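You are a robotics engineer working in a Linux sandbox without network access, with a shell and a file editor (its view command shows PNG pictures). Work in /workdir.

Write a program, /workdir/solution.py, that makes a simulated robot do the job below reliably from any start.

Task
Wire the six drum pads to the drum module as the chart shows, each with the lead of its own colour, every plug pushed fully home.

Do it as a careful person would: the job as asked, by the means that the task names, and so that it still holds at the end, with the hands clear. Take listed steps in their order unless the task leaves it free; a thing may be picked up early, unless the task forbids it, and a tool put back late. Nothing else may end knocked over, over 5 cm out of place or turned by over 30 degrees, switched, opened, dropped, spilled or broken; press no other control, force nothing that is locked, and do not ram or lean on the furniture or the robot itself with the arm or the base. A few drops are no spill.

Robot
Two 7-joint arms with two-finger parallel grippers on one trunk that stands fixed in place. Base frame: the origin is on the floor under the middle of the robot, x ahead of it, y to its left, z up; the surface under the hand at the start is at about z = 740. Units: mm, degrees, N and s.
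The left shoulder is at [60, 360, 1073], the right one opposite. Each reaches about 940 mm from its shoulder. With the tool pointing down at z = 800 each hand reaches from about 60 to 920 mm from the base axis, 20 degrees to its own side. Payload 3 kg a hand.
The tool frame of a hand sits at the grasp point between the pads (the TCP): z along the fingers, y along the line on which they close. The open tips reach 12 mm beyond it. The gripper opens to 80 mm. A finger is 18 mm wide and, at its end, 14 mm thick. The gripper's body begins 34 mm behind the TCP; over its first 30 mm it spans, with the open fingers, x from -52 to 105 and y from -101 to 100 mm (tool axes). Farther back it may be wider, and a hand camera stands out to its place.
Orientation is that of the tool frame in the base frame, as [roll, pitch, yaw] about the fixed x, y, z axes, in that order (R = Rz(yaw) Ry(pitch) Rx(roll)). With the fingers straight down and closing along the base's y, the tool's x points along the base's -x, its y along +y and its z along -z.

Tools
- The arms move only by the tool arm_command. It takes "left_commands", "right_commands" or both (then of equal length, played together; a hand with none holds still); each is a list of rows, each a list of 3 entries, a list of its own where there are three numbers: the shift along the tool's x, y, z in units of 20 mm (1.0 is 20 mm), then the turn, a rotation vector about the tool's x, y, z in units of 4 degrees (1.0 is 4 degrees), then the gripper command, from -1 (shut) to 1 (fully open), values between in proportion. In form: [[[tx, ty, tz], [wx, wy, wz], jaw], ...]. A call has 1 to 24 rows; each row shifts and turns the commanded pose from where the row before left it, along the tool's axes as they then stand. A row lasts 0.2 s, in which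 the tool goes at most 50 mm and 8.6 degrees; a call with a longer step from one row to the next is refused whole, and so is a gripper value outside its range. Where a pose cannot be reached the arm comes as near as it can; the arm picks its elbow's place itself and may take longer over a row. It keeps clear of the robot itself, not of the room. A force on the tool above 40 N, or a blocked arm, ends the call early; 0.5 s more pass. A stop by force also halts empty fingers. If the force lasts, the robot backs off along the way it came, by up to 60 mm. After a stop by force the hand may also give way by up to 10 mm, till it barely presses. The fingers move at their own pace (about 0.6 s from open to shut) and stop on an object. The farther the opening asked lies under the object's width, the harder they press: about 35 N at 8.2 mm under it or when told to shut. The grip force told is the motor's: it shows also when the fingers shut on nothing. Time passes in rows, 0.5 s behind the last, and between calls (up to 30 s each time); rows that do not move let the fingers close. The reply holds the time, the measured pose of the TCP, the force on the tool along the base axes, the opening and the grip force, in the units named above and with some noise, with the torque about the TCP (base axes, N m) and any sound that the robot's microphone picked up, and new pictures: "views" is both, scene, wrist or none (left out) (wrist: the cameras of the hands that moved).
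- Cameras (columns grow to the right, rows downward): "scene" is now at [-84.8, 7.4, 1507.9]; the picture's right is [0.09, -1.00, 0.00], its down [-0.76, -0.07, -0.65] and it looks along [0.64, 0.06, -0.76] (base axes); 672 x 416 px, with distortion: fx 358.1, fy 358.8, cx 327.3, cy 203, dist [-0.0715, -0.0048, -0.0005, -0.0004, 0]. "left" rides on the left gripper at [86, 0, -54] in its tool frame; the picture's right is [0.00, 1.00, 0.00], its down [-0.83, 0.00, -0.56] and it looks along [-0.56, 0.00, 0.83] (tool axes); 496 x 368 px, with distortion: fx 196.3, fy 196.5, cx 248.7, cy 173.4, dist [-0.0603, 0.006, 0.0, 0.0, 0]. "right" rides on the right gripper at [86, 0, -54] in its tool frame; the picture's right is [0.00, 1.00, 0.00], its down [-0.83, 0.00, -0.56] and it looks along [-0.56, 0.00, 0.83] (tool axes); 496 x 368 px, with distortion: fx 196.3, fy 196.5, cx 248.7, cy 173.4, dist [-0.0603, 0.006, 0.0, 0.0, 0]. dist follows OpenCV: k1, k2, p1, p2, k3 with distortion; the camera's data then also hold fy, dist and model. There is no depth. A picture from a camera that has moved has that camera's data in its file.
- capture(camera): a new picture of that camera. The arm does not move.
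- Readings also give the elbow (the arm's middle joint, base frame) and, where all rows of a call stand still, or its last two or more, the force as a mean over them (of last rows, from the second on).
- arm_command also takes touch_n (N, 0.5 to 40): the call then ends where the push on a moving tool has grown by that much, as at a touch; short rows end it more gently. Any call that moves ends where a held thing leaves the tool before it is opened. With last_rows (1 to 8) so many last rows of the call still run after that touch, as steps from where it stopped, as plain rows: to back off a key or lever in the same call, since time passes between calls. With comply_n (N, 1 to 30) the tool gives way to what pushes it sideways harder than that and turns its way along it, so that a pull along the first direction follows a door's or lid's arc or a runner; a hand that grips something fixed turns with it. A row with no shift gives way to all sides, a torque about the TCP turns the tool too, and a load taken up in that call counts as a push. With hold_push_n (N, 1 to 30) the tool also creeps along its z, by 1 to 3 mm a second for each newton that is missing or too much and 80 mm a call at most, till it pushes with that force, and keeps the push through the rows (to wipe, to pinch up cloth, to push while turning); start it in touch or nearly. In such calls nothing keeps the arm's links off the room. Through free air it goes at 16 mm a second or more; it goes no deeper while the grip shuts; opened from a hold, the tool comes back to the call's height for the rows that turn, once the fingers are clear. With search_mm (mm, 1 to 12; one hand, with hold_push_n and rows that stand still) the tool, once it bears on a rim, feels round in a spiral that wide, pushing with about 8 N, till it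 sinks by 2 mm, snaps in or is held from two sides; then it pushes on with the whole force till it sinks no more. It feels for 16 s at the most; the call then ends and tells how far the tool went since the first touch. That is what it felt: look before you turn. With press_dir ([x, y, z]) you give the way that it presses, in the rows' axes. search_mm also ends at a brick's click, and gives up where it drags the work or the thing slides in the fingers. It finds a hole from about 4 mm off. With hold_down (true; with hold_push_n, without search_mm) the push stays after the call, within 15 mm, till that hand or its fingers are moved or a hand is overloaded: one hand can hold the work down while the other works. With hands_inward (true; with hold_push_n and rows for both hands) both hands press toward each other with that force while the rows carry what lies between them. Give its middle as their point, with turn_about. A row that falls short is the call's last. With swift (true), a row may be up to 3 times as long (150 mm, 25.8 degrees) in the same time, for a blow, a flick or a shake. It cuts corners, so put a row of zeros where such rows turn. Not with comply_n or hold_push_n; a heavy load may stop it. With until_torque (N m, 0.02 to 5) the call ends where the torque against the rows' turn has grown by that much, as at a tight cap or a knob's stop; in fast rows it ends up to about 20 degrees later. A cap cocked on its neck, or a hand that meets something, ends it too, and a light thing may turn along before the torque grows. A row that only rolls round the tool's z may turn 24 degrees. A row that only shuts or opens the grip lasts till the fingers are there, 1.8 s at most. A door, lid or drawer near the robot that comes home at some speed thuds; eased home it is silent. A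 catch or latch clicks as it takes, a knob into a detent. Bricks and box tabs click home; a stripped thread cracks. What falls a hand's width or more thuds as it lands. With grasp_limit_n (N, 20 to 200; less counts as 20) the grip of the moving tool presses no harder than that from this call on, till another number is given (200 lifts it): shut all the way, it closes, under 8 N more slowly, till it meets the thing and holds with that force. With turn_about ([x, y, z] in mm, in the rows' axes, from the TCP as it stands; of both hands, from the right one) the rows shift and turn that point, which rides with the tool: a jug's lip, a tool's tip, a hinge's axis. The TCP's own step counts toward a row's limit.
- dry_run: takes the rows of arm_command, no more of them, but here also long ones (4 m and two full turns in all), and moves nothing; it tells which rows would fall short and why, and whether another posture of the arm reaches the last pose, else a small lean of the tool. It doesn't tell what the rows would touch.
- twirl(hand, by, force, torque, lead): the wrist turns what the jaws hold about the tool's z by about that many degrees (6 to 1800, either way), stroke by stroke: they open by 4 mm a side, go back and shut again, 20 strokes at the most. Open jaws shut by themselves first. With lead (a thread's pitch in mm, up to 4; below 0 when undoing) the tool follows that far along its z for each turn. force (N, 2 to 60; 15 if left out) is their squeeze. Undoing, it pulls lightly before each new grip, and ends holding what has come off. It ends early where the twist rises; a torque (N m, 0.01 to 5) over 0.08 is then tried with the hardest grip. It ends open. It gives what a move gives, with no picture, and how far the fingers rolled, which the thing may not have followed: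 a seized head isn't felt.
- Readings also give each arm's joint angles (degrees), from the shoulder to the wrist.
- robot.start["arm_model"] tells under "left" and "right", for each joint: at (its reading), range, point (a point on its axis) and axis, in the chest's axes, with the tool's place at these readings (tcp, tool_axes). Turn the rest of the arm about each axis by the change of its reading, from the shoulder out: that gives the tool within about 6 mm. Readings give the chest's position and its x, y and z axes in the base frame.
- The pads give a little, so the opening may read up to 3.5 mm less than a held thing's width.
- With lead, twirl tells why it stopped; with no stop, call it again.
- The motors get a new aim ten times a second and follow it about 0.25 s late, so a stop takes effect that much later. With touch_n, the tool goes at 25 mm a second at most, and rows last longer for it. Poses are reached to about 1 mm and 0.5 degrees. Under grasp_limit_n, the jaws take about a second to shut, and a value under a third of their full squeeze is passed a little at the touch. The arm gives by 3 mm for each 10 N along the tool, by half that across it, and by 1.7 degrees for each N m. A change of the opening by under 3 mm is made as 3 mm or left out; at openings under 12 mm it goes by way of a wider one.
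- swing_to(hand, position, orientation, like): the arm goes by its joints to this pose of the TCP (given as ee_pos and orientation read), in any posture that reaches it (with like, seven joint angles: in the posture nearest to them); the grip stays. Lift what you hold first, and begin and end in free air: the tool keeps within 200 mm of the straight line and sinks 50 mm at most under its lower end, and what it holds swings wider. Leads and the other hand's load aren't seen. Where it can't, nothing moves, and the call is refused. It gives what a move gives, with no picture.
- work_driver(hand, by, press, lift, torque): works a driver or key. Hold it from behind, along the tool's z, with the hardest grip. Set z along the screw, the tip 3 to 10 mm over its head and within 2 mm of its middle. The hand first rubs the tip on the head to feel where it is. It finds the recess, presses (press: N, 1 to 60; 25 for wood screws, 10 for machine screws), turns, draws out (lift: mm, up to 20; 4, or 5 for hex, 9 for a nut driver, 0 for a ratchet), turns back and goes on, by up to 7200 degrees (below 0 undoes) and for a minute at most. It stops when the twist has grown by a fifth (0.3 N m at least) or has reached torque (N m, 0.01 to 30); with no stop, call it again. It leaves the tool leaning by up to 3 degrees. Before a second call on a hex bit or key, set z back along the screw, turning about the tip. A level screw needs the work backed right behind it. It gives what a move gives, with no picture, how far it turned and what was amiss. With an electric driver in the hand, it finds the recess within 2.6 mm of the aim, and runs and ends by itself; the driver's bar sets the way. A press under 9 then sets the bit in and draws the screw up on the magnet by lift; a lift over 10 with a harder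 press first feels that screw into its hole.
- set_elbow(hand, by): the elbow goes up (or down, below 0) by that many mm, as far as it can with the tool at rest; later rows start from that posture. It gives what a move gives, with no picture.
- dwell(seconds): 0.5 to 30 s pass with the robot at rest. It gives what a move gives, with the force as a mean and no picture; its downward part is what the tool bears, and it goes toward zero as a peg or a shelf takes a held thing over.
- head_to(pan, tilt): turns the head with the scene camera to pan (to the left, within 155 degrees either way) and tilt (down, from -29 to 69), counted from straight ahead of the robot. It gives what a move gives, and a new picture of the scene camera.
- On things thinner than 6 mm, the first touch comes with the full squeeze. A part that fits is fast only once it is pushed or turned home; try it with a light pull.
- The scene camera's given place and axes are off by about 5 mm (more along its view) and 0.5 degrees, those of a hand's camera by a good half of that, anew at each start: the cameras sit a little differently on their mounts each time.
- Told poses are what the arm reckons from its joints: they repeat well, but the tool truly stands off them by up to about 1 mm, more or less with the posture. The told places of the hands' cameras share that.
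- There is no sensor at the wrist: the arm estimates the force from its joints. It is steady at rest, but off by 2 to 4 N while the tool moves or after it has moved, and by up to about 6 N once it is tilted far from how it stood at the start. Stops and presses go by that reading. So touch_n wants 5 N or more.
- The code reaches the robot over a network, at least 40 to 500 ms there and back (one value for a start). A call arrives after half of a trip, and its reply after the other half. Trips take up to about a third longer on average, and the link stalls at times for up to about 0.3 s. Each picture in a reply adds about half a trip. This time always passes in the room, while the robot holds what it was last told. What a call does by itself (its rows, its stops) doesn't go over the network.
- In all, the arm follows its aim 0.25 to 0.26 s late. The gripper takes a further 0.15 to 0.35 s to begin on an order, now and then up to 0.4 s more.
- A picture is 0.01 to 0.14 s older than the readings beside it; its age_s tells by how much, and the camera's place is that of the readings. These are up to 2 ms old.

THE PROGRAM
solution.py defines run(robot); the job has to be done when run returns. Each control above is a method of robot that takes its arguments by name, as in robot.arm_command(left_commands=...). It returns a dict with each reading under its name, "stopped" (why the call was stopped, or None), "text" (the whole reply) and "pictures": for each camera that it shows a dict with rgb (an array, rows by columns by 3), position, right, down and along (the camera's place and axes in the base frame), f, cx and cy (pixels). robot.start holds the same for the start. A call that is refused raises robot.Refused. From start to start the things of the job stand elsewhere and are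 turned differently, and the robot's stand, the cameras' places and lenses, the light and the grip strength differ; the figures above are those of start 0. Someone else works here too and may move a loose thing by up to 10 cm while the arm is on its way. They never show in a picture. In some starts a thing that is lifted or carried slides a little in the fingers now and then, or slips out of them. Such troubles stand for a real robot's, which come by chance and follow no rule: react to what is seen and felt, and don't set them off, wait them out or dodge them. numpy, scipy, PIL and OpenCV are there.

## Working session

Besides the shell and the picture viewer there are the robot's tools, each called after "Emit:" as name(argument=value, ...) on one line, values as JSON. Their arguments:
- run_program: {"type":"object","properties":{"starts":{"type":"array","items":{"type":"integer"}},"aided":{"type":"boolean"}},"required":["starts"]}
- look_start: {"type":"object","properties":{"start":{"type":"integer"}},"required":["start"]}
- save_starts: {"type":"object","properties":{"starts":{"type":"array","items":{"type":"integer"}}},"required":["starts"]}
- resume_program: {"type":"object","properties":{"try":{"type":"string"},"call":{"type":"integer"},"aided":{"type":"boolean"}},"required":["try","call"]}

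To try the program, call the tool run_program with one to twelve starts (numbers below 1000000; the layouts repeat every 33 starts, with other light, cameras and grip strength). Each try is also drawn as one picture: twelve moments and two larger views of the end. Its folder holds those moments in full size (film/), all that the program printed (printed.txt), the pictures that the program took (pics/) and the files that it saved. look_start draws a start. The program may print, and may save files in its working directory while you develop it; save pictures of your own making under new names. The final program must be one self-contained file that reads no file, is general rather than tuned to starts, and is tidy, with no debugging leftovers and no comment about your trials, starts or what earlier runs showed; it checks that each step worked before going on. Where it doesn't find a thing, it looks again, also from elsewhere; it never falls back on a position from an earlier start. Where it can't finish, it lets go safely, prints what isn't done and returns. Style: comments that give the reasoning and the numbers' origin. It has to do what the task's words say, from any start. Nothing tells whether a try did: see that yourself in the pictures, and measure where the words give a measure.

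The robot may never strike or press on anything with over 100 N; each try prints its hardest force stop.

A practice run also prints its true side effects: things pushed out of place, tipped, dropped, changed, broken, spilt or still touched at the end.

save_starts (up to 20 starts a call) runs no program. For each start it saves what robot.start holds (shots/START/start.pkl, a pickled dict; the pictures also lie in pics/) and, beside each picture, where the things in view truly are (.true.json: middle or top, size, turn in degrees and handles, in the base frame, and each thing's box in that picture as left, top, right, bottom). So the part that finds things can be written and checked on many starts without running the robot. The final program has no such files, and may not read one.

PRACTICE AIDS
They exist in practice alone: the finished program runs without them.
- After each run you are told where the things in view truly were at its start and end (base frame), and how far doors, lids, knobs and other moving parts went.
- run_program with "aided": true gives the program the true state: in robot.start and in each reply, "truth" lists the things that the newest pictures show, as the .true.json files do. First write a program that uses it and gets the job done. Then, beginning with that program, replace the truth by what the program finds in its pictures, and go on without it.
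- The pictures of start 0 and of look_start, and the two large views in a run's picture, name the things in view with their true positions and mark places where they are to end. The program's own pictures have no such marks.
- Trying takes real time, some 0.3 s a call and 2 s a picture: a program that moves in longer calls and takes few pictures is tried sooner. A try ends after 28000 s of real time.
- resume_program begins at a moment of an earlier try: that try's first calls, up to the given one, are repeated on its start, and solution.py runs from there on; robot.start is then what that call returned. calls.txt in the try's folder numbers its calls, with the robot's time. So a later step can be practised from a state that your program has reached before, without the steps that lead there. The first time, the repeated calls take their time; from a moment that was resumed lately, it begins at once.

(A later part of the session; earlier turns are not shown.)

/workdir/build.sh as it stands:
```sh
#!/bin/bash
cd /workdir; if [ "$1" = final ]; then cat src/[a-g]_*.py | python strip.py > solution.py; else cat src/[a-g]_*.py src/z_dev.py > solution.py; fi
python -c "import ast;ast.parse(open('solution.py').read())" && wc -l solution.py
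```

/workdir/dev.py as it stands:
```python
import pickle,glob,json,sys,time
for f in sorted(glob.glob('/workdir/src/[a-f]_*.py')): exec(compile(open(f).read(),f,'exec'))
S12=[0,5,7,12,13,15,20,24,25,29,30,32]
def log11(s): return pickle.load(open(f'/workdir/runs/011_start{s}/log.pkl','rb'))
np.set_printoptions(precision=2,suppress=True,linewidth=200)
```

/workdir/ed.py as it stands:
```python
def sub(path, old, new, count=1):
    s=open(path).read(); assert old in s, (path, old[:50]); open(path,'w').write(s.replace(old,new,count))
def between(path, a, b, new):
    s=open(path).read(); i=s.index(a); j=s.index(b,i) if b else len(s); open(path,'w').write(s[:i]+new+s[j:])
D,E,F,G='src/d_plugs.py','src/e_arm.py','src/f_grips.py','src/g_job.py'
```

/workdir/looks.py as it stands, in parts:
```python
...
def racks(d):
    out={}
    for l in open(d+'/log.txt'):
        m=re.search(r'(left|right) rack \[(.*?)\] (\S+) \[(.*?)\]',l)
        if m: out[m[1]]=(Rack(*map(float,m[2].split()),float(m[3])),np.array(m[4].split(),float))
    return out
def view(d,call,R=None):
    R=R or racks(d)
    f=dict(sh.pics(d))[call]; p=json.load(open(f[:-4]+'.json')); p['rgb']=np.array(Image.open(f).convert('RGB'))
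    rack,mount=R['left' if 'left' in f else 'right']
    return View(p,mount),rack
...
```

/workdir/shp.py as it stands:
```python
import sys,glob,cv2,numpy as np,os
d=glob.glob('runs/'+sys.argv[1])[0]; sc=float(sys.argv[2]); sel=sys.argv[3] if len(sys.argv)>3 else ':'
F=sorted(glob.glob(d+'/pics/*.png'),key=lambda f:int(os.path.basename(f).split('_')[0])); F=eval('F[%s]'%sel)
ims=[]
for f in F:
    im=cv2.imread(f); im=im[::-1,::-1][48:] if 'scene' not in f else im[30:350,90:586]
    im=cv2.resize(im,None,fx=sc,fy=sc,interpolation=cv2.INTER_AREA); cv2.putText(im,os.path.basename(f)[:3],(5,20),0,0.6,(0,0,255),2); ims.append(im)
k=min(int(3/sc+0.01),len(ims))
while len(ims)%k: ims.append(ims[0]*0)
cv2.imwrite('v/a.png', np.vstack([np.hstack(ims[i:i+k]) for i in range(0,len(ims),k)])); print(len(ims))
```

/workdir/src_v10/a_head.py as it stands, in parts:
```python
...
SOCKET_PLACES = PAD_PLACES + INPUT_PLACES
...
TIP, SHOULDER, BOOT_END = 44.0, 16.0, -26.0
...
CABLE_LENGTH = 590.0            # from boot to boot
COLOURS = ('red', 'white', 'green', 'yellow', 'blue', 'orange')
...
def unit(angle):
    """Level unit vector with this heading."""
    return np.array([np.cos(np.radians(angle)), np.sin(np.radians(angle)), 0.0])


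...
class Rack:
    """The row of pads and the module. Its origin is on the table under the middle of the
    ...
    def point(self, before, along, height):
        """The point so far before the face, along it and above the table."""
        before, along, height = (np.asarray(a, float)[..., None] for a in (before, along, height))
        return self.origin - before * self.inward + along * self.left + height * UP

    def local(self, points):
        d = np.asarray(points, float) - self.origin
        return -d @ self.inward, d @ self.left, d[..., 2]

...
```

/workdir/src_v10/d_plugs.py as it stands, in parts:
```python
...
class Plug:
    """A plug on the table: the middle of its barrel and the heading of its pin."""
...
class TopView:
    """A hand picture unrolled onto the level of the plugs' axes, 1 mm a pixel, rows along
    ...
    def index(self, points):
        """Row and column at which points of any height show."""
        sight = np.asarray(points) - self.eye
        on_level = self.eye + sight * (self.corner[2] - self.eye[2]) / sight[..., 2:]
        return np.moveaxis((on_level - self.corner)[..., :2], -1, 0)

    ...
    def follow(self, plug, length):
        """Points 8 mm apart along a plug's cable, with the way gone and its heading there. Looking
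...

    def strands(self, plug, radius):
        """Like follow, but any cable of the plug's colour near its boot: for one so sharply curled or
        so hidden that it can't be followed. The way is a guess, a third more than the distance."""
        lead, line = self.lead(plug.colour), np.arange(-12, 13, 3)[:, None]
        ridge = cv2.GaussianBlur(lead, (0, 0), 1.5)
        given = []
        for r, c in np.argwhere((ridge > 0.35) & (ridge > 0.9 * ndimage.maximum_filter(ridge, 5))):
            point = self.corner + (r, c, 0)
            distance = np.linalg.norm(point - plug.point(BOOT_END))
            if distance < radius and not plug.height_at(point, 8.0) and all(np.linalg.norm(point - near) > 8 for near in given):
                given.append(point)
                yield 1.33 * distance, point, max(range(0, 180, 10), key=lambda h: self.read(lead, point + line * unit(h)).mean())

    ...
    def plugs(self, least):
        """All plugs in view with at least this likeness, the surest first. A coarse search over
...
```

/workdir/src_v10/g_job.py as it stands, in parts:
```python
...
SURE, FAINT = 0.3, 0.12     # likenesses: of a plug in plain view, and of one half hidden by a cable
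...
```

```bash
cd /workdir && cat src/b_scene.py src/c_rings.py
```

```text
# ---------------------------------------------------------------- pads and chart

# Hues of the leads once the grey table is taken as white, and how far each may stray.
HUES = {'red': (2, 12), 'orange': (26, 11), 'yellow': (49, 12), 'green': (120, 35), 'blue': (222, 30)}


def ramp(value, low, high):
    return np.clip((value - low) / (high - low), 0.0, 1.0)


def tints(balanced):
    """How much each pixel of a white-balanced picture has each lead's colour, 0 to 1."""
    hue, saturation, value = cv2.split(cv2.cvtColor(np.float32(balanced), cv2.COLOR_RGB2HSV))
    strong = ramp(saturation, 0.15, 0.42) * ramp(value, 0.25, 0.45)
    return {name: np.float32(strong * ramp(np.abs(wrap(hue - middle)), 1.25 * width, 0.75 * width))
            for name, (middle, width) in HUES.items()}


def name_colours(samples):
    """Gives each of six white-balanced colours a different lead's name, or None if they
    don't sort clearly. White is the one without a hue."""
    samples = np.float32(samples)[None]
    hue, saturation, _ = cv2.cvtColor(samples, cv2.COLOR_RGB2HSV)[0].T
    saturation = saturation / max(saturation.max(), 0.1)
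    misfit = np.array([2 * saturation if name == 'white' else
                       np.minimum(np.abs(wrap(hue - HUES[name][0])) / (2 * HUES[name][1]), 2)
                       + 2 * ramp(saturation, 0.3, 0.1) for name in COLOURS]).T
    rows, columns = linear_sum_assignment(misfit)
    return [COLOURS[c] for c in columns] if misfit[rows, columns].max() < 0.9 else None


def contrast(image, light, dark):
    """At each pixel, the mean under the mask light less the mean under the mask dark."""
    return cv2.filter2D(image, -1, np.float32(light / light.sum() - dark / dark.sum()))


def find_pads(view):
    """The rack and its pads' colours from left to right, or None. Seen from above, each pad
    is a black head (to 32 mm) in a bright rim (36 to 45 mm)."""
    step, columns, rows = 2.0, 800, 350
    corner = np.array([1000.0, 800.0, TABLE + RIM_HEIGHT])
    colours, seen = view.sample(lattice(corner, (0, -step, 0), (-step, 0, 0), columns, rows))
    down, across = step * np.mgrid[-23:24, -23:24]
    radius, sector = np.hypot(down, across), np.floor(np.arctan2(down, across) * 3 / np.pi) % 6
    bright = np.log(colours.max(axis=2) + 10)
    # A rim is bright all the way round, so its dimmest sixth counts.
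    match = np.min([contrast(bright, (radius > 36) & (radius < 45) & (sector == k), radius < 32) for k in range(6)], axis=0)
    match = np.clip(match, 0, 0.6) * ndimage.binary_erosion(seen, iterations=20)
    # The peaks are widened, as the camera's error stretches the row by up to 2 %.
    match = ndimage.gaussian_filter(ndimage.maximum_filter(match, 9), 2)
    best = (0.0, None)
    for yaw in np.arange(-30, 30.1, 0.5):
        shifts = np.outer(PAD_PLACES, unit(yaw + 90)) / step
        total = sum(cv2.warpAffine(match, np.float32([[1, 0, dy], [0, 1, dx]]), (columns, rows)) for dx, dy, _ in shifts)
        r, c = np.unravel_index(total.argmax(), total.shape)
        if total[r, c] > best[0]:
            x, y, _ = corner - (step * r, step * c, 0) - RIM_BACK * unit(yaw)
            best = (total[r, c], Rack(x, y, TABLE, yaw))
    score, rack = best
    if score < 0.25 * len(PAD_PLACES):
        return None
    table = view.sample(lattice(rack.point(30, 300, 0), -5 * rack.left, -5 * rack.inward, 120, 40))[0]
    circle = 40.5 * np.array([unit(angle) for angle in range(0, 360, 6)])
    rims = []
    for middle in rack.point(-RIM_BACK, PAD_PLACES, RIM_HEIGHT):
        # Of the circles near the place expected, the one that is bright all round is the rim.
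        near = lattice(middle - (10, 10, 0), (2, 0, 0), (0, 2, 0), 11, 11).reshape(-1, 1, 3)
        circles = view.sample(near + circle)[0]
        rims.append(circles[np.percentile(circles.max(axis=2), 10, axis=1).argmax()].mean(axis=0))
    names = name_colours(rims / np.median(table, axis=(0, 1)))
    return names and (rack, names)


def read_chart(view, rack):
    """The colours of the chart's lines where they end at inputs 1 to 6, or None. The chart
    stands behind the module; its inputs are six equal cells of a dark strip on white."""
    step = 2.0
    colours, _ = view.sample(lattice(rack.point(-170, 340, 300), -step * rack.left, -step * UP, 340, 190))
    bright = np.log(colours.mean(axis=2) + 10)
    down, across = step * np.mgrid[-36:37, -105:106]
    best = (0.0,)
    for width in range(300, 375, 6):
        for slant in np.arange(-9, 9.1, 1.5):
            (cos, sin, _) = unit(slant)
            u, v = across * cos + down * sin, down * cos - across * sin
            beyond, beside = np.abs(u) - width / 2, (v > 0) & (v < 40)
            match = (contrast(bright, (beyond < 0) & (v < 0) & (v > -10), (beyond < 0) & (v > 0) & (v < 10))
                     + contrast(bright, beside & (beyond > 0) & (beyond < 10), beside & (beyond < 0) & (beyond > -10))) / 2
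            if match.max() > best[0]:
                best = (match.max(), np.unravel_index(match.argmax(), match.shape), width, cos, sin)
    if best[0] < 0.5:
        return None
    _, (row, column), width, cos, sin = best
    ends = []
    for number in range(6):
        # The lines run straight down for their last 20 mm.
        v, u = np.mgrid[-20:-4, -20:21]
        u = u + (number - 2.5) * width / 6
        where = [row + (u * sin + v * cos) / step, column + (u * cos - v * sin) / step]
        cell = np.stack([ndimage.map_coordinates(colours[..., k], where, order=1, mode='nearest').mean(axis=0)
                         for k in range(3)], -1)
        cell = cell / np.maximum(np.median(cell, axis=0), 1)
        ends.append(cell[np.ptp(cell, axis=1).argmax()])
    return name_colours(ends)


# ---------------------------------------------------------------- socket rings

def peak_offset(before, at, after):
    """Top of the parabola through three neighbouring samples."""
    bend = before - 2 * at + after
    return 0.5 * (before - after) / bend if bend < 0 else 0.0


def find_rings(view, rack, doubt):
    """Pixels of the grey socket rings, as {place: pixel}. The picture is unrolled onto the
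    front face, where every ring is the same circle (19 mm, with an 8 mm hole). doubt is how
    far the rack may stand from where it is thought to be."""
    half_width, half_height, size = 450, 55, 12
    grid = lattice(rack.point(0, half_width, SOCKET_HEIGHT + half_height), -rack.left, -UP,
                   2 * half_width + 1, 2 * half_height + 1)
    colours, seen = view.sample(grid)
    radius = np.hypot(*np.mgrid[-size:size + 1, -size:size + 1])
    ring = cv2.GaussianBlur(((radius > 4) & (radius < 9.5)).astype(np.float32), (0, 0), 0.8)
    match = np.pad(cv2.matchTemplate(colours.min(axis=2), ring, cv2.TM_CCOEFF_NORMED), size)
    match[~ndimage.binary_erosion(seen, iterations=size)] = 0
    # First the shift of the whole rack is voted on, which keeps digits and neighbours out.
    # A ring that stands off the assumed face shows where its line of sight meets that face.
    before, aside = np.mgrid[-doubt:doubt + 1, -doubt:doubt + 1].reshape(2, -1, 1)
    eye_before, eye_along, eye_height = rack.local(view.place)
    stretch = eye_before / (eye_before - before)
    rows = half_height + (eye_height - SOCKET_HEIGHT) * (stretch - 1) + np.zeros(len(SOCKET_PLACES))
    columns = half_width - eye_along - (np.array(SOCKET_PLACES) + aside - eye_along) * stretch
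    sure = ndimage.gaussian_filter(ndimage.maximum_filter(np.maximum(match - 0.5, 0), 5), 1.5)
    best = ndimage.map_coordinates(sure, [rows, columns], order=1).sum(axis=1).argmax()
    found = {}
    for place, r, c in zip(SOCKET_PLACES, np.rint(rows[best]).astype(int), np.rint(columns[best]).astype(int)):
        near = match[max(r - 5, 0):r + 6, max(c - 5, 0):c + 6]
        if near.shape != (11, 11):
            continue
        i, j = np.unravel_index(near.argmax(), near.shape)
        if near[i, j] < 0.72 or min(i, j) == 0 or max(i, j) == 10:
            continue
        drop = r + i - 5 + peak_offset(*near[i - 1:i + 2, j]) - half_height
        along = half_width - (c + j - 5 + peak_offset(*near[i, j - 1:j + 2]))
        found[place] = view.project(rack.point(0, along, SOCKET_HEIGHT - drop))
    return found


def fit_rack(sightings, rack, mount):
    """Rack and camera mount that best explain the rings of (view, rings) pairs. Views with
    the hand turned and leant in different ways tell the two apart. Returns them with the
    typical miss in pixels."""
    def misses(x):
        trial = Rack(*x[:4])
        out = []
        for view, rings in sightings:
            view.set_mount(x[4:])
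            out.append((view.project(trial.socket(list(rings))) - list(rings.values())).ravel())
        return np.concatenate(out)

    def cost(x):
        # The task puts a hand camera within about 3 mm and 0.3 degrees of its told pose.
        return np.concatenate([misses(x) / 0.4, x[4:7] / 3.0, x[7:] / 0.3, [(x[2] - TABLE) / 1.5]])

    x = least_squares(cost, [*rack.origin, rack.yaw, *mount], loss='soft_l1', f_scale=1.5).x
    return Rack(*x[:4]), x[4:], float(np.median(np.abs(misses(x))))
```

```bash
cd /workdir && ./build.sh final && grep -n -i "say(\|open(\|truth\|trial\b\|debug\|start [0-9]\|earlier run\|TODO" solution.py | cut -c1-140; awk '{ if (length($0)>m) m=length($0) } END {print m}' solution.py; python -m pyflakes solution.py 2>&1 | head; grep -n "#" solution.py | grep -v "# ------" | sed 's/^[0-9]*: *//' | grep -i "run\b\|runs\b\|tried\|seen\|found\|show" | cut -c1-150
```

```text
1473 solution.py
277:        trial = Rack(*x[:4])
281:            out.append((view.project(trial.socket(list(rings))) - list(rings.values())).ravel())
393:                for trial in trials:
394:                    trial.score = self.likeness(trial)
395:                top = max(trials, key=lambda trial: trial.score)
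135
python3.13: No module named pyflakes
# The lines run straight down for their last 20 mm.
# A ring that stands off the assumed face shows where its line of sight meets that face.
FINGER_ROW = 223                # a hand camera's rows from here on may show its own fingers
# Most of what is seen is table: it gives the white point and, locally, the light.
# Its own colour doesn't show on the barrel, nor white on the pin: they show to both sides.
# gives its outline; the steps in it were found by touch.
self.loose = {}         # colour: its plugs on the table, as last seen
self.tried = {place: [] for place in SOCKET_PLACES}     # what was tried for each socket
# Once, it may have been moved. If it then shows only from afar again, something hides it.
```

Emit:
run_program(starts=[166,167,168,169,170,171,172,173,174,175,176,177])

```text
start 166: the program ran to its end; ended at 927 s after 480 calls; force stops 0; side effects: none; picture: runs/036_start166/film.png
truly, at the start (base frame, mm): red lead middle [607.0, 394.0, 743.0]; red plug middle [585.0, 214.0, 747.0], turned 161.0 degrees; red plug middle [627.0, 213.0, 747.0], turned 164.0 degrees; white lead middle [505.0, 354.0, 744.0]; white plug middle [417.0, 196.0, 747.0], turned -16.0 degrees; white plug middle [456.0, 181.0, 747.0], turned 174.0 degrees; green lead middle [475.0, 281.0, 746.0]; green plug middle [512.0, 108.0, 747.0], turned -174.0 degrees; green plug middle [556.0, 119.0, 747.0], turned 14.0 degrees; yellow lead middle [349.0, -205.0, 690.0]; yellow plug middle [403.0, -47.0, 747.0], turned -29.0 degrees; yellow plug middle [433.0, -74.0, 747.0], turned -32.0 degrees; blue lead middle [610.0, -188.0, 743.0]; blue plug middle [596.0, -11.0, 747.0], turned 10.0 degrees; blue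 plug middle [639.0, -6.0, 747.0], turned -175.0 degrees; orange lead middle [519.0, -191.0, 743.0]
truly, at the end (base frame, mm): red lead middle [520.0, 303.0, 754.0]; red plug middle [663.0, 139.0, 776.0], turned 97.0 degrees; red plug middle [663.0, 475.0, 776.0], turned 91.0 degrees; white lead middle [500.0, 267.0, 756.0]; white plug middle [663.0, 365.0, 776.0], turned -91.0 degrees; white plug middle [663.0, 175.0, 776.0], turned 90.0 degrees; green lead middle [493.0, 190.0, 755.0]; green plug middle [663.0, 67.0, 776.0], turned -93.0 degrees; green plug middle [663.0, 255.0, 776.0], turned 90.0 degrees; yellow lead middle [500.0, 4.0, 755.0]; yellow plug middle [663.0, -85.0, 776.0], turned 89.0 degrees; yellow plug middle [663.0, 103.0, 776.0], turned 91.0 degrees; blue lead middle [493.0, -91.0, 753.0]; blue plug middle [663.0, -5.0, 776.0], turned 88.0 degrees; blue plug middle [663.0, -195.0, 776.0], turned 90.0 degrees; orange lead middle [509.0, -137.0, 756.0]
Setback: the plug did not stay in its socket.
All six pads are wired.

start 167: the program ran to its end; ended at 861 s after 498 calls; force stops 1, the hardest at 40 N; side effects: none; picture: runs/036_start167/film.png
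truly, at the start (base frame, mm): red lead middle [517.0, 230.0, 743.0]; red plug middle [482.0, 52.0, 747.0], turned 155.0 degrees; red plug middle [523.0, 49.0, 747.0], turned 169.0 degrees; white lead middle [313.0, 288.0, 743.0]; white plug middle [306.0, 106.0, 747.0], turned 10.0 degrees; white plug middle [348.0, 109.0, 747.0], turned -180.0 degrees; green lead middle [401.0, 282.0, 743.0]; green plug middle [403.0, 100.0, 747.0], turned 13.0 degrees; green plug middle [444.0, 105.0, 747.0], turned -177.0 degrees; yellow lead middle [310.0, -271.0, 743.0]; yellow plug middle [298.0, -90.0, 747.0], turned 170.0 degrees; yellow plug middle [340.0, -93.0, 747.0], turned 172.0 degrees; blue lead middle [473.0, -248.0, 743.0]; blue plug middle [496.0, -68.0, 747.0], turned -7.0 degrees; blue plug middle [537.0, -78.0, 747.0], turned 163.0 degrees; orange lead middle [323.0, -153.0, 745.0]
truly, at the end (base frame, mm): red lead middle [471.0, 232.0, 758.0]; red plug middle [563.0, 39.0, 776.0], turned -90.0 degrees; red plug middle [563.0, 375.0, 776.0], turned 90.0 degrees; white lead middle [399.0, 171.0, 755.0]; white plug middle [563.0, 265.0, 776.0], turned 93.0 degrees; white plug middle [563.0, 75.0, 776.0], turned 84.0 degrees; green lead middle [423.0, 254.0, 748.0]; green plug middle [563.0, 155.0, 776.0], turned -91.0 degrees; green plug middle [444.0, 97.0, 747.0], turned 5.0 degrees; yellow lead middle [408.0, -111.0, 760.0]; yellow plug middle [563.0, -185.0, 776.0], turned 89.0 degrees; yellow plug middle [563.0, 3.0, 776.0], turned 89.0 degrees; blue lead middle [397.0, -163.0, 756.0]; blue plug middle [563.0, -105.0, 776.0], turned 89.0 degrees; blue plug middle [563.0, -295.0, 776.0], turned 89.0 degrees; orange lead middle [406.0, -233.0, 756.0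]
Setback: the plug did not stay in its socket.
Setback: no loose green plug is in sight.
Setback: no loose green plug is in sight.
Setback: no loose green plug is in sight.
Setback: no loose green plug is in sight.
Setback: no loose green plug is in sight.
Setback: no loose green plug is in sight.
Setback: no loose green plug is in sight.
Setback: no loose green plug is in sight.
Setback: no loose green plug is in sight.
Setback: no loose green plug is in sight.
Setback: no loose green plug is in sight.
Setback: no loose green plug is in sight.
Setback: no loose green plug is in sight.
Setback: no loose green plug is in sight.
Not done: the green lead is not home in input 4.

start 168: the program ran to its end; ended at 744 s after 429 calls; force stops 0; side effects: none; picture: runs/036_start168/film.png
truly, at the start (base frame, mm): red lead middle [595.0, 211.0, 743.0]; red plug middle [580.0, 30.0, 747.0], turned 162.0 degrees; red plug middle [622.0, 31.0, 747.0], turned 175.0 degrees; white lead middle [441.0, 370.0, 743.0]; white plug middle [421.0, 189.0, 747.0], turned 8.0 degrees; white plug middle [463.0, 189.0, 747.0], turned 175.0 degrees; green lead middle [504.0, 190.0, 743.0]; green plug middle [466.0, 10.0, 747.0], turned 5.0 degrees; green plug middle [507.0, 12.0, 747.0], turned -179.0 degrees; yellow lead middle [455.0, -290.0, 743.0]; yellow plug middle [423.0, -109.0, 747.0], turned -179.0 degrees; yellow plug middle [466.0, -113.0, 747.0], turned 4.0 degrees; blue lead middle [580.0, -310.0, 743.0]; blue plug middle [574.0, -128.0, 747.0], turned -2.0 degrees; blue plug middle [616.0, -133.0, 747.0], turned 168.0 degrees; orange lead middle [520.0, -265.0, 743.0]
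truly, at the end (base frame, mm): red lead middle [513.0, 211.0, 752.0]; red plug middle [663.0, 39.0, 776.0], turned 90.0 degrees; red plug middle [663.0, 375.0, 776.0], turned 91.0 degrees; white lead middle [501.0, 170.0, 757.0]; white plug middle [663.0, 265.0, 776.0], turned -90.0 degrees; white plug middle [663.0, 75.0, 776.0], turned 87.0 degrees; green lead middle [494.0, 89.0, 754.0]; green plug middle [663.0, -33.0, 776.0], turned 93.0 degrees; green plug middle [663.0, 155.0, 776.0], turned -91.0 degrees; yellow lead middle [501.0, -93.0, 754.0]; yellow plug middle [663.0, -185.0, 776.0], turned 88.0 degrees; yellow plug middle [663.0, 3.0, 776.0], turned 115.0 degrees; blue lead middle [490.0, -204.0, 755.0]; blue plug middle [663.0, -105.0, 776.0], turned 90.0 degrees; blue plug middle [663.0, -295.0, 776.0], turned 90.0 degrees; orange lead middle [508.0, -231.0, 755.0]
All six pads are wired.

start 169: the program ran to its end; ended at 814 s after 447 calls; force stops 1, the hardest at 40 N; side effects: none; picture: runs/036_start169/film.png
truly, at the start (base frame, mm): red lead middle [561.0, 310.0, 743.0]; red plug middle [546.0, 129.0, 747.0], turned 162.0 degrees; red plug middle [588.0, 131.0, 747.0], turned 175.0 degrees; white lead middle [398.0, 378.0, 743.0]; white plug middle [381.0, 197.0, 747.0], turned 9.0 degrees; white plug middle [423.0, 198.0, 747.0], turned 176.0 degrees; green lead middle [461.0, 278.0, 743.0]; green plug middle [431.0, 98.0, 747.0], turned 5.0 degrees; green plug middle [472.0, 99.0, 747.0], turned -179.0 degrees; yellow lead middle [326.0, -156.0, 729.0]; yellow plug middle [348.0, 23.0, 747.0], turned -17.0 degrees; yellow plug middle [388.0, 10.0, 747.0], turned -18.0 degrees; blue lead middle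 [501.0, -234.0, 744.0]; blue plug middle [536.0, -53.0, 747.0], turned -14.0 degrees; blue plug middle [575.0, -71.0, 747.0], turned -15.0 degrees; orange lead middle [465.0, -239.0, 745.0]
truly, at the end (base frame, mm): red lead middle [471.0, 250.0, 755.0]; red plug middle [613.0, 89.0, 776.0], turned 97.0 degrees; red plug middle [613.0, 425.0, 776.0], turned 91.0 degrees; white lead middle [448.0, 229.0, 754.0]; white plug middle [613.0, 315.0, 776.0], turned 92.0 degrees; white plug middle [613.0, 125.0, 776.0], turned -95.0 degrees; green lead middle [487.0, 51.0, 774.0]; green plug middle [613.0, 17.0, 776.0], turned 90.0 degrees; green plug middle [613.0, 205.0, 776.0], turned -93.0 degrees; yellow lead middle [450.0, -43.0, 754.0]; yellow plug middle [613.0, -135.0, 776.0], turned -90.0 degrees; yellow plug middle [613.0, 53.0, 776.0], turned 82.0 degrees; blue lead middle [461.0, -183.0, 752.0]; blue plug middle [613.0, -55.0, 776.0], turned 90.0 degrees; blue plug middle [613.0, -245.0, 776.0], turned 89.0 degrees; orange lead middle [460.0, -188.0, 763.0]
All six pads are wired.

start 170: the program ran to its end; ended at 1437 s after 707 calls; force stops 0; side effects: none; picture: runs/036_start170/film.png
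truly, at the start (base frame, mm): red lead middle [621.0, 355.0, 743.0]; red plug middle [604.0, 175.0, 747.0], turned 161.0 degrees; red plug middle [646.0, 176.0, 747.0], turned 175.0 degrees; white lead middle [416.0, 443.0, 743.0]; white plug middle [396.0, 263.0, 747.0], turned 6.0 degrees; white plug middle [438.0, 263.0, 747.0], turned 176.0 degrees; green lead middle [496.0, 342.0, 743.0]; green plug middle [463.0, 163.0, 747.0], turned 2.0 degrees; green plug middle [505.0, 160.0, 747.0], turned 172.0 degrees; yellow lead middle [463.0, -108.0, 743.0]; yellow plug middle [419.0, 67.0, 747.0], turned -178.0 degrees; yellow plug middle [460.0, 73.0, 747.0], turned -179.0 degrees; blue lead middle [643.0, -217.0, 743.0]; blue plug middle [609.0, -40.0, 747.0], turned -166.0 degrees; blue plug middle [642.0, -37.0, 747.0], turned -179.0 degrees; orange lead middle [560.0, -106.0, 743.0]
truly, at the end (base frame, mm): red lead middle [546.0, 336.0, 763.0]; red plug middle [663.0, 189.0, 776.0], turned 90.0 degrees; red plug middle [663.0, 525.0, 776.0], turned 91.0 degrees; white lead middle [504.0, 314.0, 753.0]; white plug middle [663.0, 415.0, 776.0], turned 91.0 degrees; white plug middle [663.0, 225.0, 776.0], turned -105.0 degrees; green lead middle [494.0, 239.0, 755.0]; green plug middle [663.0, 117.0, 776.0], turned -90.0 degrees; green plug middle [663.0, 305.0, 776.0], turned -98.0 degrees; yellow lead middle [501.0, 58.0, 753.0]; yellow plug middle [663.0, -35.0, 776.0], turned -82.0 degrees; yellow plug middle [663.0, 153.0, 776.0], turned -94.0 degrees; blue lead middle [597.0, -4.0, 780.0]; blue plug middle [663.0, 45.0, 776.0], turned 88.0 degrees; blue plug middle [663.0, -145.0, 776.0], turned 89.0 degrees; orange lead middle [509.0, -85.0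, 756.0]
Setback: the fingers missed the barrel.
Setback: the plug did not snap home.
Setback: the plug did not snap home.
Setback: the plug did not snap home.
Setback: the plug did not snap home.
All six pads are wired.

start 171: the program ran to its end; ended at 846 s after 439 calls; force stops 0; side effects: none; picture: runs/036_start171/film.png
truly, at the start (base frame, mm): red lead middle [631.0, 389.0, 744.0]; red plug middle [597.0, 216.0, 747.0], turned 154.0 degrees; red plug middle [638.0, 207.0, 747.0], turned 165.0 degrees; white lead middle [437.0, 356.0, 743.0]; white plug middle [401.0, 178.0, 747.0], turned 1.0 degrees; white plug middle [442.0, 174.0, 747.0], turned 171.0 degrees; green lead middle [551.0, 364.0, 743.0]; green plug middle [487.0, 194.0, 747.0], turned -8.0 degrees; green plug middle [527.0, 184.0, 747.0], turned 162.0 degrees; yellow lead middle [404.0, -149.0, 743.0]; yellow plug middle [401.0, 32.0, 747.0], turned 169.0 degrees; yellow plug middle [443.0, 28.0, 747.0], turned 168.0 degrees; blue lead middle [612.0, -242.0, 743.0]; blue plug middle [579.0, -63.0, 747.0], turned 11.0 degrees; blue plug middle [621.0, -61.0, 747.0], turned -179.0 degrees; orange lead middle [476.0, -202.0, 743.0]
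truly, at the end (base frame, mm): red lead middle [508.0, 296.0, 755.0]; red plug middle [663.0, 139.0, 776.0], turned 90.0 degrees; red plug middle [663.0, 475.0, 776.0], turned 91.0 degrees; white lead middle [498.0, 267.0, 758.0]; white plug middle [663.0, 365.0, 776.0], turned 94.0 degrees; white plug middle [663.0, 175.0, 776.0], turned 91.0 degrees; green lead middle [594.0, 210.0, 765.0]; green plug middle [663.0, 67.0, 776.0], turned -90.0 degrees; green plug middle [663.0, 254.0, 776.0], turned -89.0 degrees; yellow lead middle [501.0, 5.0, 755.0]; yellow plug middle [663.0, -85.0, 776.0], turned 89.0 degrees; yellow plug middle [663.0, 103.0, 776.0], turned -90.0 degrees; blue lead middle [491.0, -99.0, 753.0]; blue plug middle [663.0, -5.0, 776.0], turned -90.0 degrees; blue plug middle [663.0, -195.0, 776.0], turned 89.0 degrees; orange lead middle [509.0, -134.0, 756.0]
All six pads are wired.

start 172: the program ran to its end; ended at 666 s after 415 calls; force stops 0; side effects: none; picture: runs/036_start172/film.png
truly, at the start (base frame, mm): red lead middle [500.0, 234.0, 743.0]; red plug middle [478.0, 54.0, 747.0], turned 160.0 degrees; red plug middle [520.0, 54.0, 747.0], turned 173.0 degrees; white lead middle [359.0, 235.0, 743.0]; white plug middle [307.0, 61.0, 747.0], turned -4.0 degrees; white plug middle [348.0, 54.0, 747.0], turned 166.0 degrees; green lead middle [430.0, 195.0, 743.0]; green plug middle [404.0, 15.0, 747.0], turned 4.0 degrees; green plug middle [446.0, 13.0, 747.0], turned 174.0 degrees; yellow lead middle [376.0, -284.0, 743.0]; yellow plug middle [312.0, -114.0, 747.0], turned -172.0 degrees; yellow plug middle [353.0, -104.0, 747.0], turned -172.0 degrees; blue lead middle [527.0, -227.0, 743.0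]; blue plug middle [488.0, -53.0, 747.0], turned 16.0 degrees; blue plug middle [530.0, -45.0, 747.0], turned -170.0 degrees; orange lead middle [463.0, -306.0, 743.0]
truly, at the end (base frame, mm): red lead middle [414.0, 208.0, 753.0]; red plug middle [563.0, 39.0, 776.0], turned 91.0 degrees; red plug middle [563.0, 375.0, 776.0], turned 91.0 degrees; white lead middle [403.0, 157.0, 754.0]; white plug middle [563.0, 265.0, 776.0], turned -104.0 degrees; white plug middle [563.0, 75.0, 776.0], turned 90.0 degrees; green lead middle [394.0, 90.0, 753.0]; green plug middle [563.0, -33.0, 776.0], turned -87.0 degrees; green plug middle [563.0, 155.0, 776.0], turned -86.0 degrees; yellow lead middle [400.0, -94.0, 757.0]; yellow plug middle [563.0, -185.0, 776.0], turned -92.0 degrees; yellow plug middle [563.0, 3.0, 776.0], turned 90.0 degrees; blue lead middle [401.0, -204.0, 753.0]; blue plug middle [563.0, -105.0, 776.0], turned 92.0 degrees; blue plug middle [563.0, -295.0, 776.0], turned 90.0 degrees; orange lead middle [441.0, -260.0, 778.0]
All six pads are wired.

start 173: the program ran to its end; ended at 1005 s after 521 calls; force stops 0; side effects: none; picture: runs/036_start173/film.png
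truly, at the start (base frame, mm): red lead middle [564.0, 277.0, 743.0]; red plug middle [543.0, 103.0, 747.0], turned 59.0 degrees; red plug middle [584.0, 94.0, 747.0], turned 164.0 degrees; white lead middle [398.0, 248.0, 743.0]; white plug middle [363.0, 69.0, 747.0], turned 1.0 degrees; white plug middle [404.0, 66.0, 747.0], turned 171.0 degrees; green lead middle [480.0, 310.0, 743.0]; green plug middle [455.0, 130.0, 747.0], turned 4.0 degrees; green plug middle [497.0, 129.0, 747.0], turned 174.0 degrees; yellow lead middle [376.0, -240.0, 743.0]; yellow plug middle [365.0, -59.0, 747.0], turned 171.0 degrees; yellow plug middle [407.0, -61.0, 747.0], turned 171.0 degrees; blue lead middle [557.0, -242.0, 744.0]; blue plug middle [548.0, -63.0, 747.0], turned 178.0 degrees; blue plug middle [590.0, -62.0, 747.0], turned 175.0 degrees; orange lead middle [496.0, -214.0, 744.0]
truly, at the end (base frame, mm): red lead middle [473.0, 200.0, 754.0]; red plug middle [613.0, 39.0, 776.0], turned 90.0 degrees; red plug middle [613.0, 375.0, 776.0], turned 90.0 degrees; white lead middle [453.0, 157.0, 755.0]; white plug middle [613.0, 265.0, 776.0], turned -94.0 degrees; white plug middle [613.0, 75.0, 776.0], turned 90.0 degrees; green lead middle [446.0, 97.0, 755.0]; green plug middle [613.0, -33.0, 776.0], turned -90.0 degrees; green plug middle [613.0, 155.0, 776.0], turned 91.0 degrees; yellow lead middle [451.0, -103.0, 755.0]; yellow plug middle [613.0, -185.0, 776.0], turned 88.0 degrees; yellow plug middle [613.0, 3.0, 776.0], turned 92.0 degrees; blue lead middle [443.0, -205.0, 754.0]; blue plug middle [613.0, -105.0, 776.0], turned -89.0 degrees; blue plug middle [613.0, -295.0, 776.0], turned 89.0 degrees; orange lead middle [532.0, -216.0, 781.0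]
Setback: the orange plug is no longer there.
Setback: the fingers closed to 20 mm, which is not the barrel.
Setback: the fingers missed the barrel.
Setback: the fingers missed the barrel.
All six pads are wired.

start 174: the program ran to its end; ended at 1204 s after 560 calls; force stops 0; side effects: none; picture: runs/036_start174/film.png
truly, at the start (base frame, mm): red lead middle [673.0, 337.0, 744.0]; red plug middle [650.0, 158.0, 747.0], turned -1.0 degrees; red plug middle [693.0, 156.0, 747.0], turned -1.0 degrees; white lead middle [586.0, 363.0, 743.0]; white plug middle [469.0, 222.0, 747.0], turned -8.0 degrees; white plug middle [504.0, 205.0, 747.0], turned 149.0 degrees; green lead middle [603.0, 251.0, 744.0]; green plug middle [538.0, 83.0, 747.0], turned -21.0 degrees; green plug middle [581.0, 70.0, 747.0], turned -13.0 degrees; yellow lead middle [500.0, -253.0, 743.0]; yellow plug middle [466.0, -75.0, 747.0], turned 179.0 degrees; yellow plug middle [508.0, -72.0, 747.0], turned 178.0 degrees; blue lead middle [657.0, -223.0, 743.0]; blue plug middle [645.0, -42.0, 747.0], turned 4.0 degrees; blue plug middle [687.0, -44.0, 747.0], turned 174.0 degrees; orange lead middle [574.0, -226.0, 743.0]
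truly, at the end (base frame, mm): red lead middle [625.0, 295.0, 758.0]; red plug middle [713.0, 89.0, 776.0], turned -90.0 degrees; red plug middle [713.0, 425.0, 776.0], turned 89.0 degrees; white lead middle [554.0, 210.0, 754.0]; white plug middle [713.0, 315.0, 776.0], turned -91.0 degrees; white plug middle [713.0, 125.0, 776.0], turned 13.0 degrees; green lead middle [543.0, 142.0, 757.0]; green plug middle [713.0, 17.0, 776.0], turned -92.0 degrees; green plug middle [713.0, 205.0, 776.0], turned 90.0 degrees; yellow lead middle [550.0, -59.0, 778.0]; yellow plug middle [713.0, -136.0, 776.0], turned 91.0 degrees; yellow plug middle [713.0, 53.0, 776.0], turned -90.0 degrees; blue lead middle [647.0, -116.0, 771.0]; blue plug middle [713.0, -55.0, 776.0], turned 89.0 degrees; blue plug middle [713.0, -245.0, 776.0], turned 90.0 degrees; orange lead middle [602.0, -193.0, 765.0]
Setback: the plug did not snap home.
All six pads are wired.

start 175: the program ran to its end; ended at 690 s after 426 calls; force stops 1, the hardest at 40 N; side effects: none; picture: runs/036_start175/film.png
truly, at the start (base frame, mm): red lead middle [654.0, 239.0, 743.0]; red plug middle [640.0, 58.0, 747.0], turned 162.0 degrees; red plug middle [682.0, 60.0, 747.0], turned 176.0 degrees; white lead middle [529.0, 332.0, 745.0]; white plug middle [466.0, 160.0, 747.0], turned -19.0 degrees; white plug middle [490.0, 158.0, 747.0], turned -160.0 degrees; green lead middle [535.0, 266.0, 744.0]; green plug middle [557.0, 85.0, 747.0], turned -171.0 degrees; green plug middle [596.0, 95.0, 747.0], turned -168.0 degrees; yellow lead middle [488.0, -179.0, 743.0]; yellow plug middle [465.0, 1.0, 747.0], turned 175.0 degrees; yellow plug middle [507.0, 2.0, 747.0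], turned 175.0 degrees; blue lead middle [659.0, -299.0, 744.0]; blue plug middle [658.0, -112.0, 747.0], turned -3.0 degrees; blue plug middle [696.0, -128.0, 747.0], turned 179.0 degrees; orange lead middle [621.0, -264.0, 744.0]
truly, at the end (base frame, mm): red lead middle [615.0, 281.0, 762.0]; red plug middle [713.0, 89.0, 776.0], turned 89.0 degrees; red plug middle [713.0, 425.0, 776.0], turned 98.0 degrees; white lead middle [561.0, 196.0, 757.0]; white plug middle [713.0, 315.0, 776.0], turned 90.0 degrees; white plug middle [713.0, 125.0, 776.0], turned 92.0 degrees; green lead middle [546.0, 144.0, 754.0]; green plug middle [713.0, 17.0, 776.0], turned 92.0 degrees; green plug middle [713.0, 205.0, 776.0], turned 89.0 degrees; yellow lead middle [550.0, -42.0, 755.0]; yellow plug middle [713.0, -135.0, 776.0], turned 88.0 degrees; yellow plug middle [713.0, 53.0, 776.0], turned 88.0 degrees; blue lead middle [630.0, -208.0, 758.0]; blue plug middle [713.0, -55.0, 776.0], turned 87.0 degrees; blue plug middle [713.0, -245.0, 776.0], turned 90.0 degrees; orange lead middle [639.0, -203.0, 754.0]
Setback: the fingers closed to 38 mm, which is not the barrel.
All six pads are wired.

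start 176: the program ran to its end; ended at 688 s after 390 calls; force stops 0; side effects: none; picture: runs/036_start176/film.png
truly, at the start (base frame, mm): red lead middle [566.0, 288.0, 743.0]; red plug middle [551.0, 113.0, 747.0], turned 74.0 degrees; red plug middle [592.0, 106.0, 747.0], turned 167.0 degrees; white lead middle [424.0, 350.0, 744.0]; white plug middle [366.0, 178.0, 747.0], turned -8.0 degrees; white plug middle [407.0, 169.0, 747.0], turned -6.0 degrees; green lead middle [444.0, 369.0, 745.0]; green plug middle [453.0, 190.0, 747.0], turned -156.0 degrees; green plug middle [494.0, 193.0, 747.0], turned -166.0 degrees; yellow lead middle [402.0, -109.0, 743.0]; yellow plug middle [384.0, 68.0, 747.0], turned -176.0 degrees; yellow plug middle [426.0, 73.0, 747.0], turned -176.0 degrees; blue lead middle [572.0, -255.0, 744.0]; blue plug middle [536.0, -80.0, 747.0], turned 12.0 degrees; blue plug middle [578.0, -73.0, 747.0], turned -173.0 degrees; orange lead middle [543.0, -227.0, 743.0]
truly, at the end (base frame, mm): red lead middle [467.0, 231.0, 759.0]; red plug middle [613.0, 89.0, 776.0], turned 93.0 degrees; red plug middle [613.0, 425.0, 776.0], turned 91.0 degrees; white lead middle [459.0, 222.0, 758.0]; white plug middle [613.0, 315.0, 776.0], turned 91.0 degrees; white plug middle [613.0, 125.0, 776.0], turned -90.0 degrees; green lead middle [451.0, 150.0, 755.0]; green plug middle [613.0, 17.0, 776.0], turned -91.0 degrees; green plug middle [613.0, 205.0, 776.0], turned -91.0 degrees; yellow lead middle [451.0, -44.0, 754.0]; yellow plug middle [613.0, -135.0, 776.0], turned -61.0 degrees; yellow plug middle [613.0, 53.0, 776.0], turned 89.0 degrees; blue lead middle [549.0, -226.0, 753.0]; blue plug middle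 [613.0, -55.0, 776.0], turned 86.0 degrees; blue plug middle [613.0, -245.0, 776.0], turned 89.0 degrees; orange lead middle [535.0, -215.0, 754.0]
All six pads are wired.

start 177: the program ran to its end; ended at 793 s after 421 calls; force stops 0; side effects: none; picture: runs/036_start177/film.png
truly, at the start (base frame, mm): red lead middle [601.0, 315.0, 743.0]; red plug middle [594.0, 133.0, 747.0], turned 170.0 degrees; red plug middle [635.0, 137.0, 747.0], turned 177.0 degrees; white lead middle [522.0, 422.0, 743.0]; white plug middle [419.0, 272.0, 747.0], turned -15.0 degrees; white plug middle [458.0, 253.0, 747.0], turned -59.0 degrees; green lead middle [538.0, 300.0, 744.0]; green plug middle [499.0, 122.0, 747.0], turned 180.0 degrees; green plug middle [540.0, 119.0, 747.0], turned 172.0 degrees; yellow lead middle [376.0, -118.0, 729.0]; yellow plug middle [398.0, 61.0, 747.0], turned -17.0 degrees; yellow plug middle [438.0, 48.0, 747.0], turned -18.0 degrees; blue lead middle [612.0, -177.0, 745.0]; blue plug middle [600.0, 2.0, 747.0], turned -8.0 degrees; blue plug middle [649.0, -3.0, 747.0], turned -29.0 degrees; orange lead middle [543.0, -160.0, 743.0]
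truly, at the end (base frame, mm): red lead middle [573.0, 301.0, 771.0]; red plug middle [663.0, 475.0, 776.0], turned 91.0 degrees; red plug middle [663.0, 139.0, 776.0], turned 90.0 degrees; white lead middle [521.0, 241.0, 756.0]; white plug middle [663.0, 365.0, 776.0], turned 92.0 degrees; white plug middle [663.0, 175.0, 776.0], turned 95.0 degrees; green lead middle [495.0, 187.0, 755.0]; green plug middle [663.0, 67.0, 776.0], turned 90.0 degrees; green plug middle [663.0, 255.0, 776.0], turned 91.0 degrees; yellow lead middle [502.0, 7.0, 754.0]; yellow plug middle [663.0, -85.0, 776.0], turned -90.0 degrees; yellow plug middle [663.0, 103.0, 776.0], turned -90.0 degrees; blue lead middle [517.0, -58.0, 777.0]; blue plug middle [663.0, -5.0, 776.0], turned -93.0 degrees; blue plug middle [663.0, -195.0, 776.0], turned -90.0 degrees; orange lead middle [509.0, -141.0, 756.0]
Setback: the plug did not snap home.
Setback: the fingers missed the cable.
All six pads are wired.
```

```bash
cd /workdir && cat looks.py | head -30; grep -n "capture" runs/036_start167/calls.txt | awk '{printf "%s ", $1}' | sed 's/[0-9]*://g' | cut -c1-600; ls runs/036_start167; python shp.py '036_start167' 1.0 -9:-3
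```

```text
# rebuilds the close looks / surveys of past runs
from dev import *
import re, sh
from PIL import Image
def say(*a): pass
def racks(d):
    out={}
    for l in open(d+'/log.txt'):
        m=re.search(r'(left|right) rack \[(.*?)\] (\S+) \[(.*?)\]',l)
        if m: out[m[1]]=(Rack(*map(float,m[2].split()),float(m[3])),np.array(m[4].split(),float))
    return out
def view(d,call,R=None):
    R=R or racks(d)
    f=dict(sh.pics(d))[call]; p=json.load(open(f[:-4]+'.json')); p['rgb']=np.array(Image.open(f).convert('RGB'))
    rack,mount=R['left' if 'left' in f else 'right']
    return View(p,mount),rack
def closes(d):
    colour=None
    for l in open(d+'/log.txt'):
        w=l.split()
        if len(w)>3 and w[2] in COLOURS: colour=w[2]
        if len(w)>3 and w[2]=='close':
            m=re.search(r'\[(.*?)\] (\S+)',l); yield int(w[1][1:]),colour,[float(x) for x in m[1].split()],float(m[2])
7 9 11 13 15 17 19 37 39 50 52 54 71 73 75 92 94 105 108 110 127 130 132 134 136 138 141 143 162 165 167 185 187 200 203 205 221 223 235 238 240 255 257 258 261 263 279 282 284 300 302 314 316 318 335 339 341 361 363 365 368 370 371 373 375 377 379 380 382 384 386 388 389 391 393 395 397 398 400 402 404 406 407 409 411 413 415 416 418 420 422 424 425 427 429 431 433 434 436 438 440 442 443 445 447 449 451 452 454 456 458 460 461 463 465 467 469 470 472 474 476 478 479 481 483 485 487 488 490 492 496 
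calls.txt
film
film.png
pics
printed.txt
solution.py
6
```

View /workdir/v/a.png

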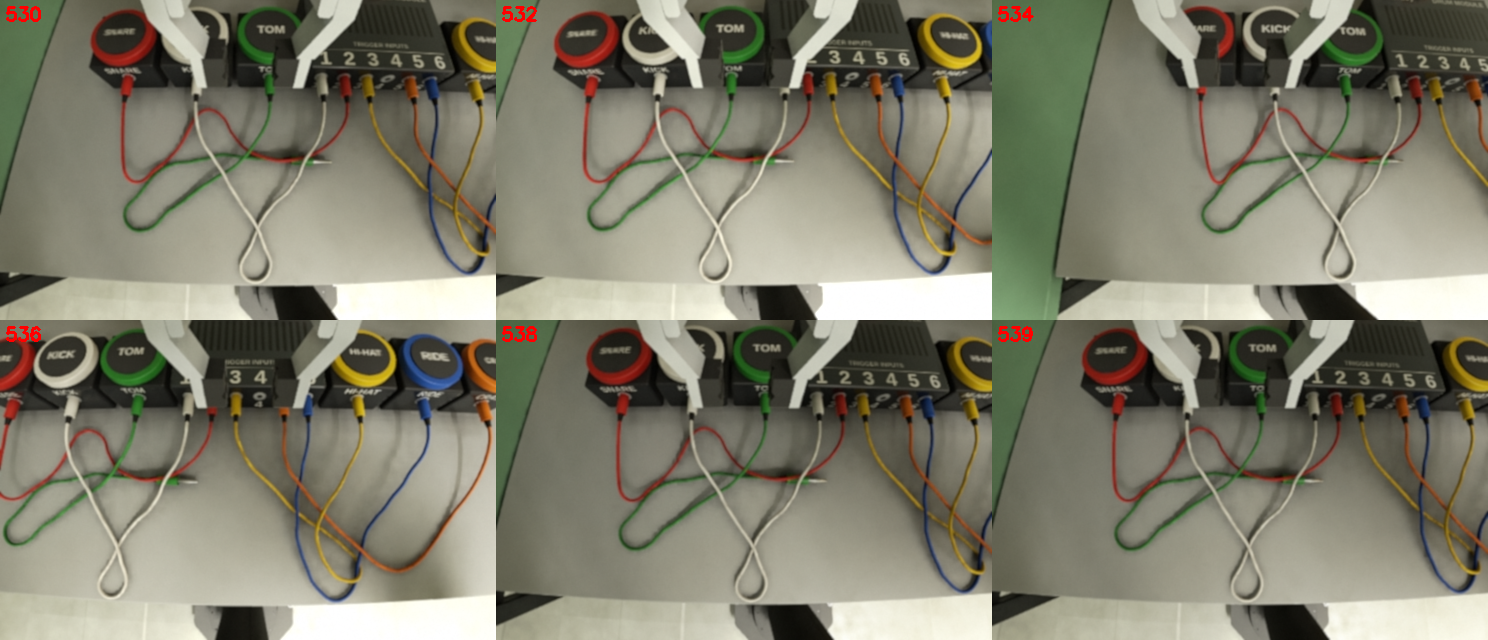

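```bash
cd /workdir && cat > p16.py <<'EOF'
from ed import *
sub(D,'''    def strands(self, plug, radius):''','''    def far_end(self, colour, boot, heading):
        """Where a cable is last seen that leaves the boot of a plug with this heading: a list of at
        most one guess at the lead's other plug."""
        first = Plug(colour, self.corner + (*self.index(boot), 0) - BOOT_END * unit(heading), heading)
        return [Plug(colour, point, onward, 0.0) for _, point, onward in self.follow(first, int(CABLE_LENGTH) + 40)][-1:]

    def strands(self, plug, radius):''')
EOF
python p16.py; cat dev.py | head -8; cat > fe.py <<'EOF'
from looks import *
import glob
W=dict(zip(SOCKET_PLACES,'red white green yellow blue orange white red yellow green orange blue'.split()))
out=[]
for d in sorted(glob.glob('runs/035_*')):
    R=racks(d); seated=[]
    for l in open(d+'/log.txt'):
        w=l.split()
        if w[2]=='SEATED': seated.append(float(w[4]))
        if w[2]=='turn':
            c=W[float(w[3])]; own=[p for p in seated if W[p]==c]
            if len(own)!=1: continue
            call=int(w[1][1:]); v,rack=view(d,call,R); al=rack.local(v.place)[1]
            top=TopView(v,rack,rack.point(160,al,0),170,360)
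            P=[p for p in top.plugs(SURE) if p.colour==c and rack.local(p.middle)[0]>30]
            if not P: continue
            g=top.far_end(c,rack.point(42,own[0],36),rack.yaw)
            e=np.linalg.norm(g[0].middle-P[0].middle) if g else 999
            out.append((c,round(e),d[-3:],call))
for c in COLOURS: print(c,[e for k,e,_,_ in out if k==c])
rack=Rack(570,-15,740,0); d='runs/036_start167'
for call in (363,365,368,370,371,373,375,377,379):
    v,_=view(d,call,{'left':(rack,np.zeros(6))}); al=rack.local(v.place)[1]
    top=TopView(v,rack,rack.point(160,al,0),170,360); g=top.far_end('green',rack.point(42,170,36),0)
    print(call,round(al),[(np.round(p.middle[:2]),round(p.heading)) for p in g],[(np.round(p.middle[:2]),round(p.score,2)) for p in top.plugs(0.03) if p.colour=='green'])
EOF
python fe.py
```

```text
import pickle,glob,json,sys,time
for f in sorted(glob.glob('/workdir/src/[a-f]_*.py')): exec(compile(open(f).read(),f,'exec'))
S12=[0,5,7,12,13,15,20,24,25,29,30,32]
def log11(s): return pickle.load(open(f'/workdir/runs/011_start{s}/log.pkl','rb'))
np.set_printoptions(precision=2,suppress=True,linewidth=200)Traceback (most recent call last):
  File "/workdir/fe.py", line 15, in <module>
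    P=[p for p in top.plugs(SURE) if p.colour==c and rack.local(p.middle)[0]>30]
                            ^^^^
NameError: name 'SURE' is not defined
```

```bash
cd /workdir && sed -i 's/top.plugs(SURE)/top.plugs(0.3)/' fe.py && python fe.py
```

```text
red [276, 157, 112, 10, 302, 292, 244, 281, 266, 276, 3, 5, 16, 220, 274, 5, 3, 15, 268]
white [254, 147, 283, 231, 231, 231, 242, 252, 231, 251, 266, 266, 244, 249, 115, 251, 218, 146, 289, 293, 213, 341, 254]
green [6, 4, 295, 302, 184, 7, 5, 10, 31, 4, 12, 2, 23, 201, 20, 132, 7, 9, 8, 10, 140, 2]
yellow [10, 6, 18, 13, 20, 16, 214, 231, 192, 235, 10, 227]
blue [240, 17, 308, 18, 287, 222, 289, 22, 18, 139, 136, 281]
orange [295, 247, 206, 20, 20, 23, 215, 287, 20, 243, 25, 174, 251, 185, 5, 10, 18, 240]
363 150 [(array([439.,  99.]), -92)] [(array([529., 159.]), 0.16)]
365 331 [(array([439., 117.]), -92)] [(array([527., 139.]), 0.17)]
368 0 [(array([343., 344.]), 100)] [(array([529., 176.]), 0.2), (array([440.,  99.]), 0.19)]
370 201 [(array([440., 103.]), -92)] [(array([529., 154.]), 0.18)]
371 201 [(array([439., 103.]), -92)] [(array([529., 154.]), 0.17)]
373 151 [(array([443.,  99.]), -76)] []
375 330 [(array([439., 118.]), -84)] [(array([528., 139.]), 0.15)]
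377 0 [(array([344., 343.]), 92)] [(array([529., 168.]), 0.21), (array([441., 102.]), 0.18)]
379 201 [(array([439., 103.]), -92)] [(array([529., 154.]), 0.17)]
```

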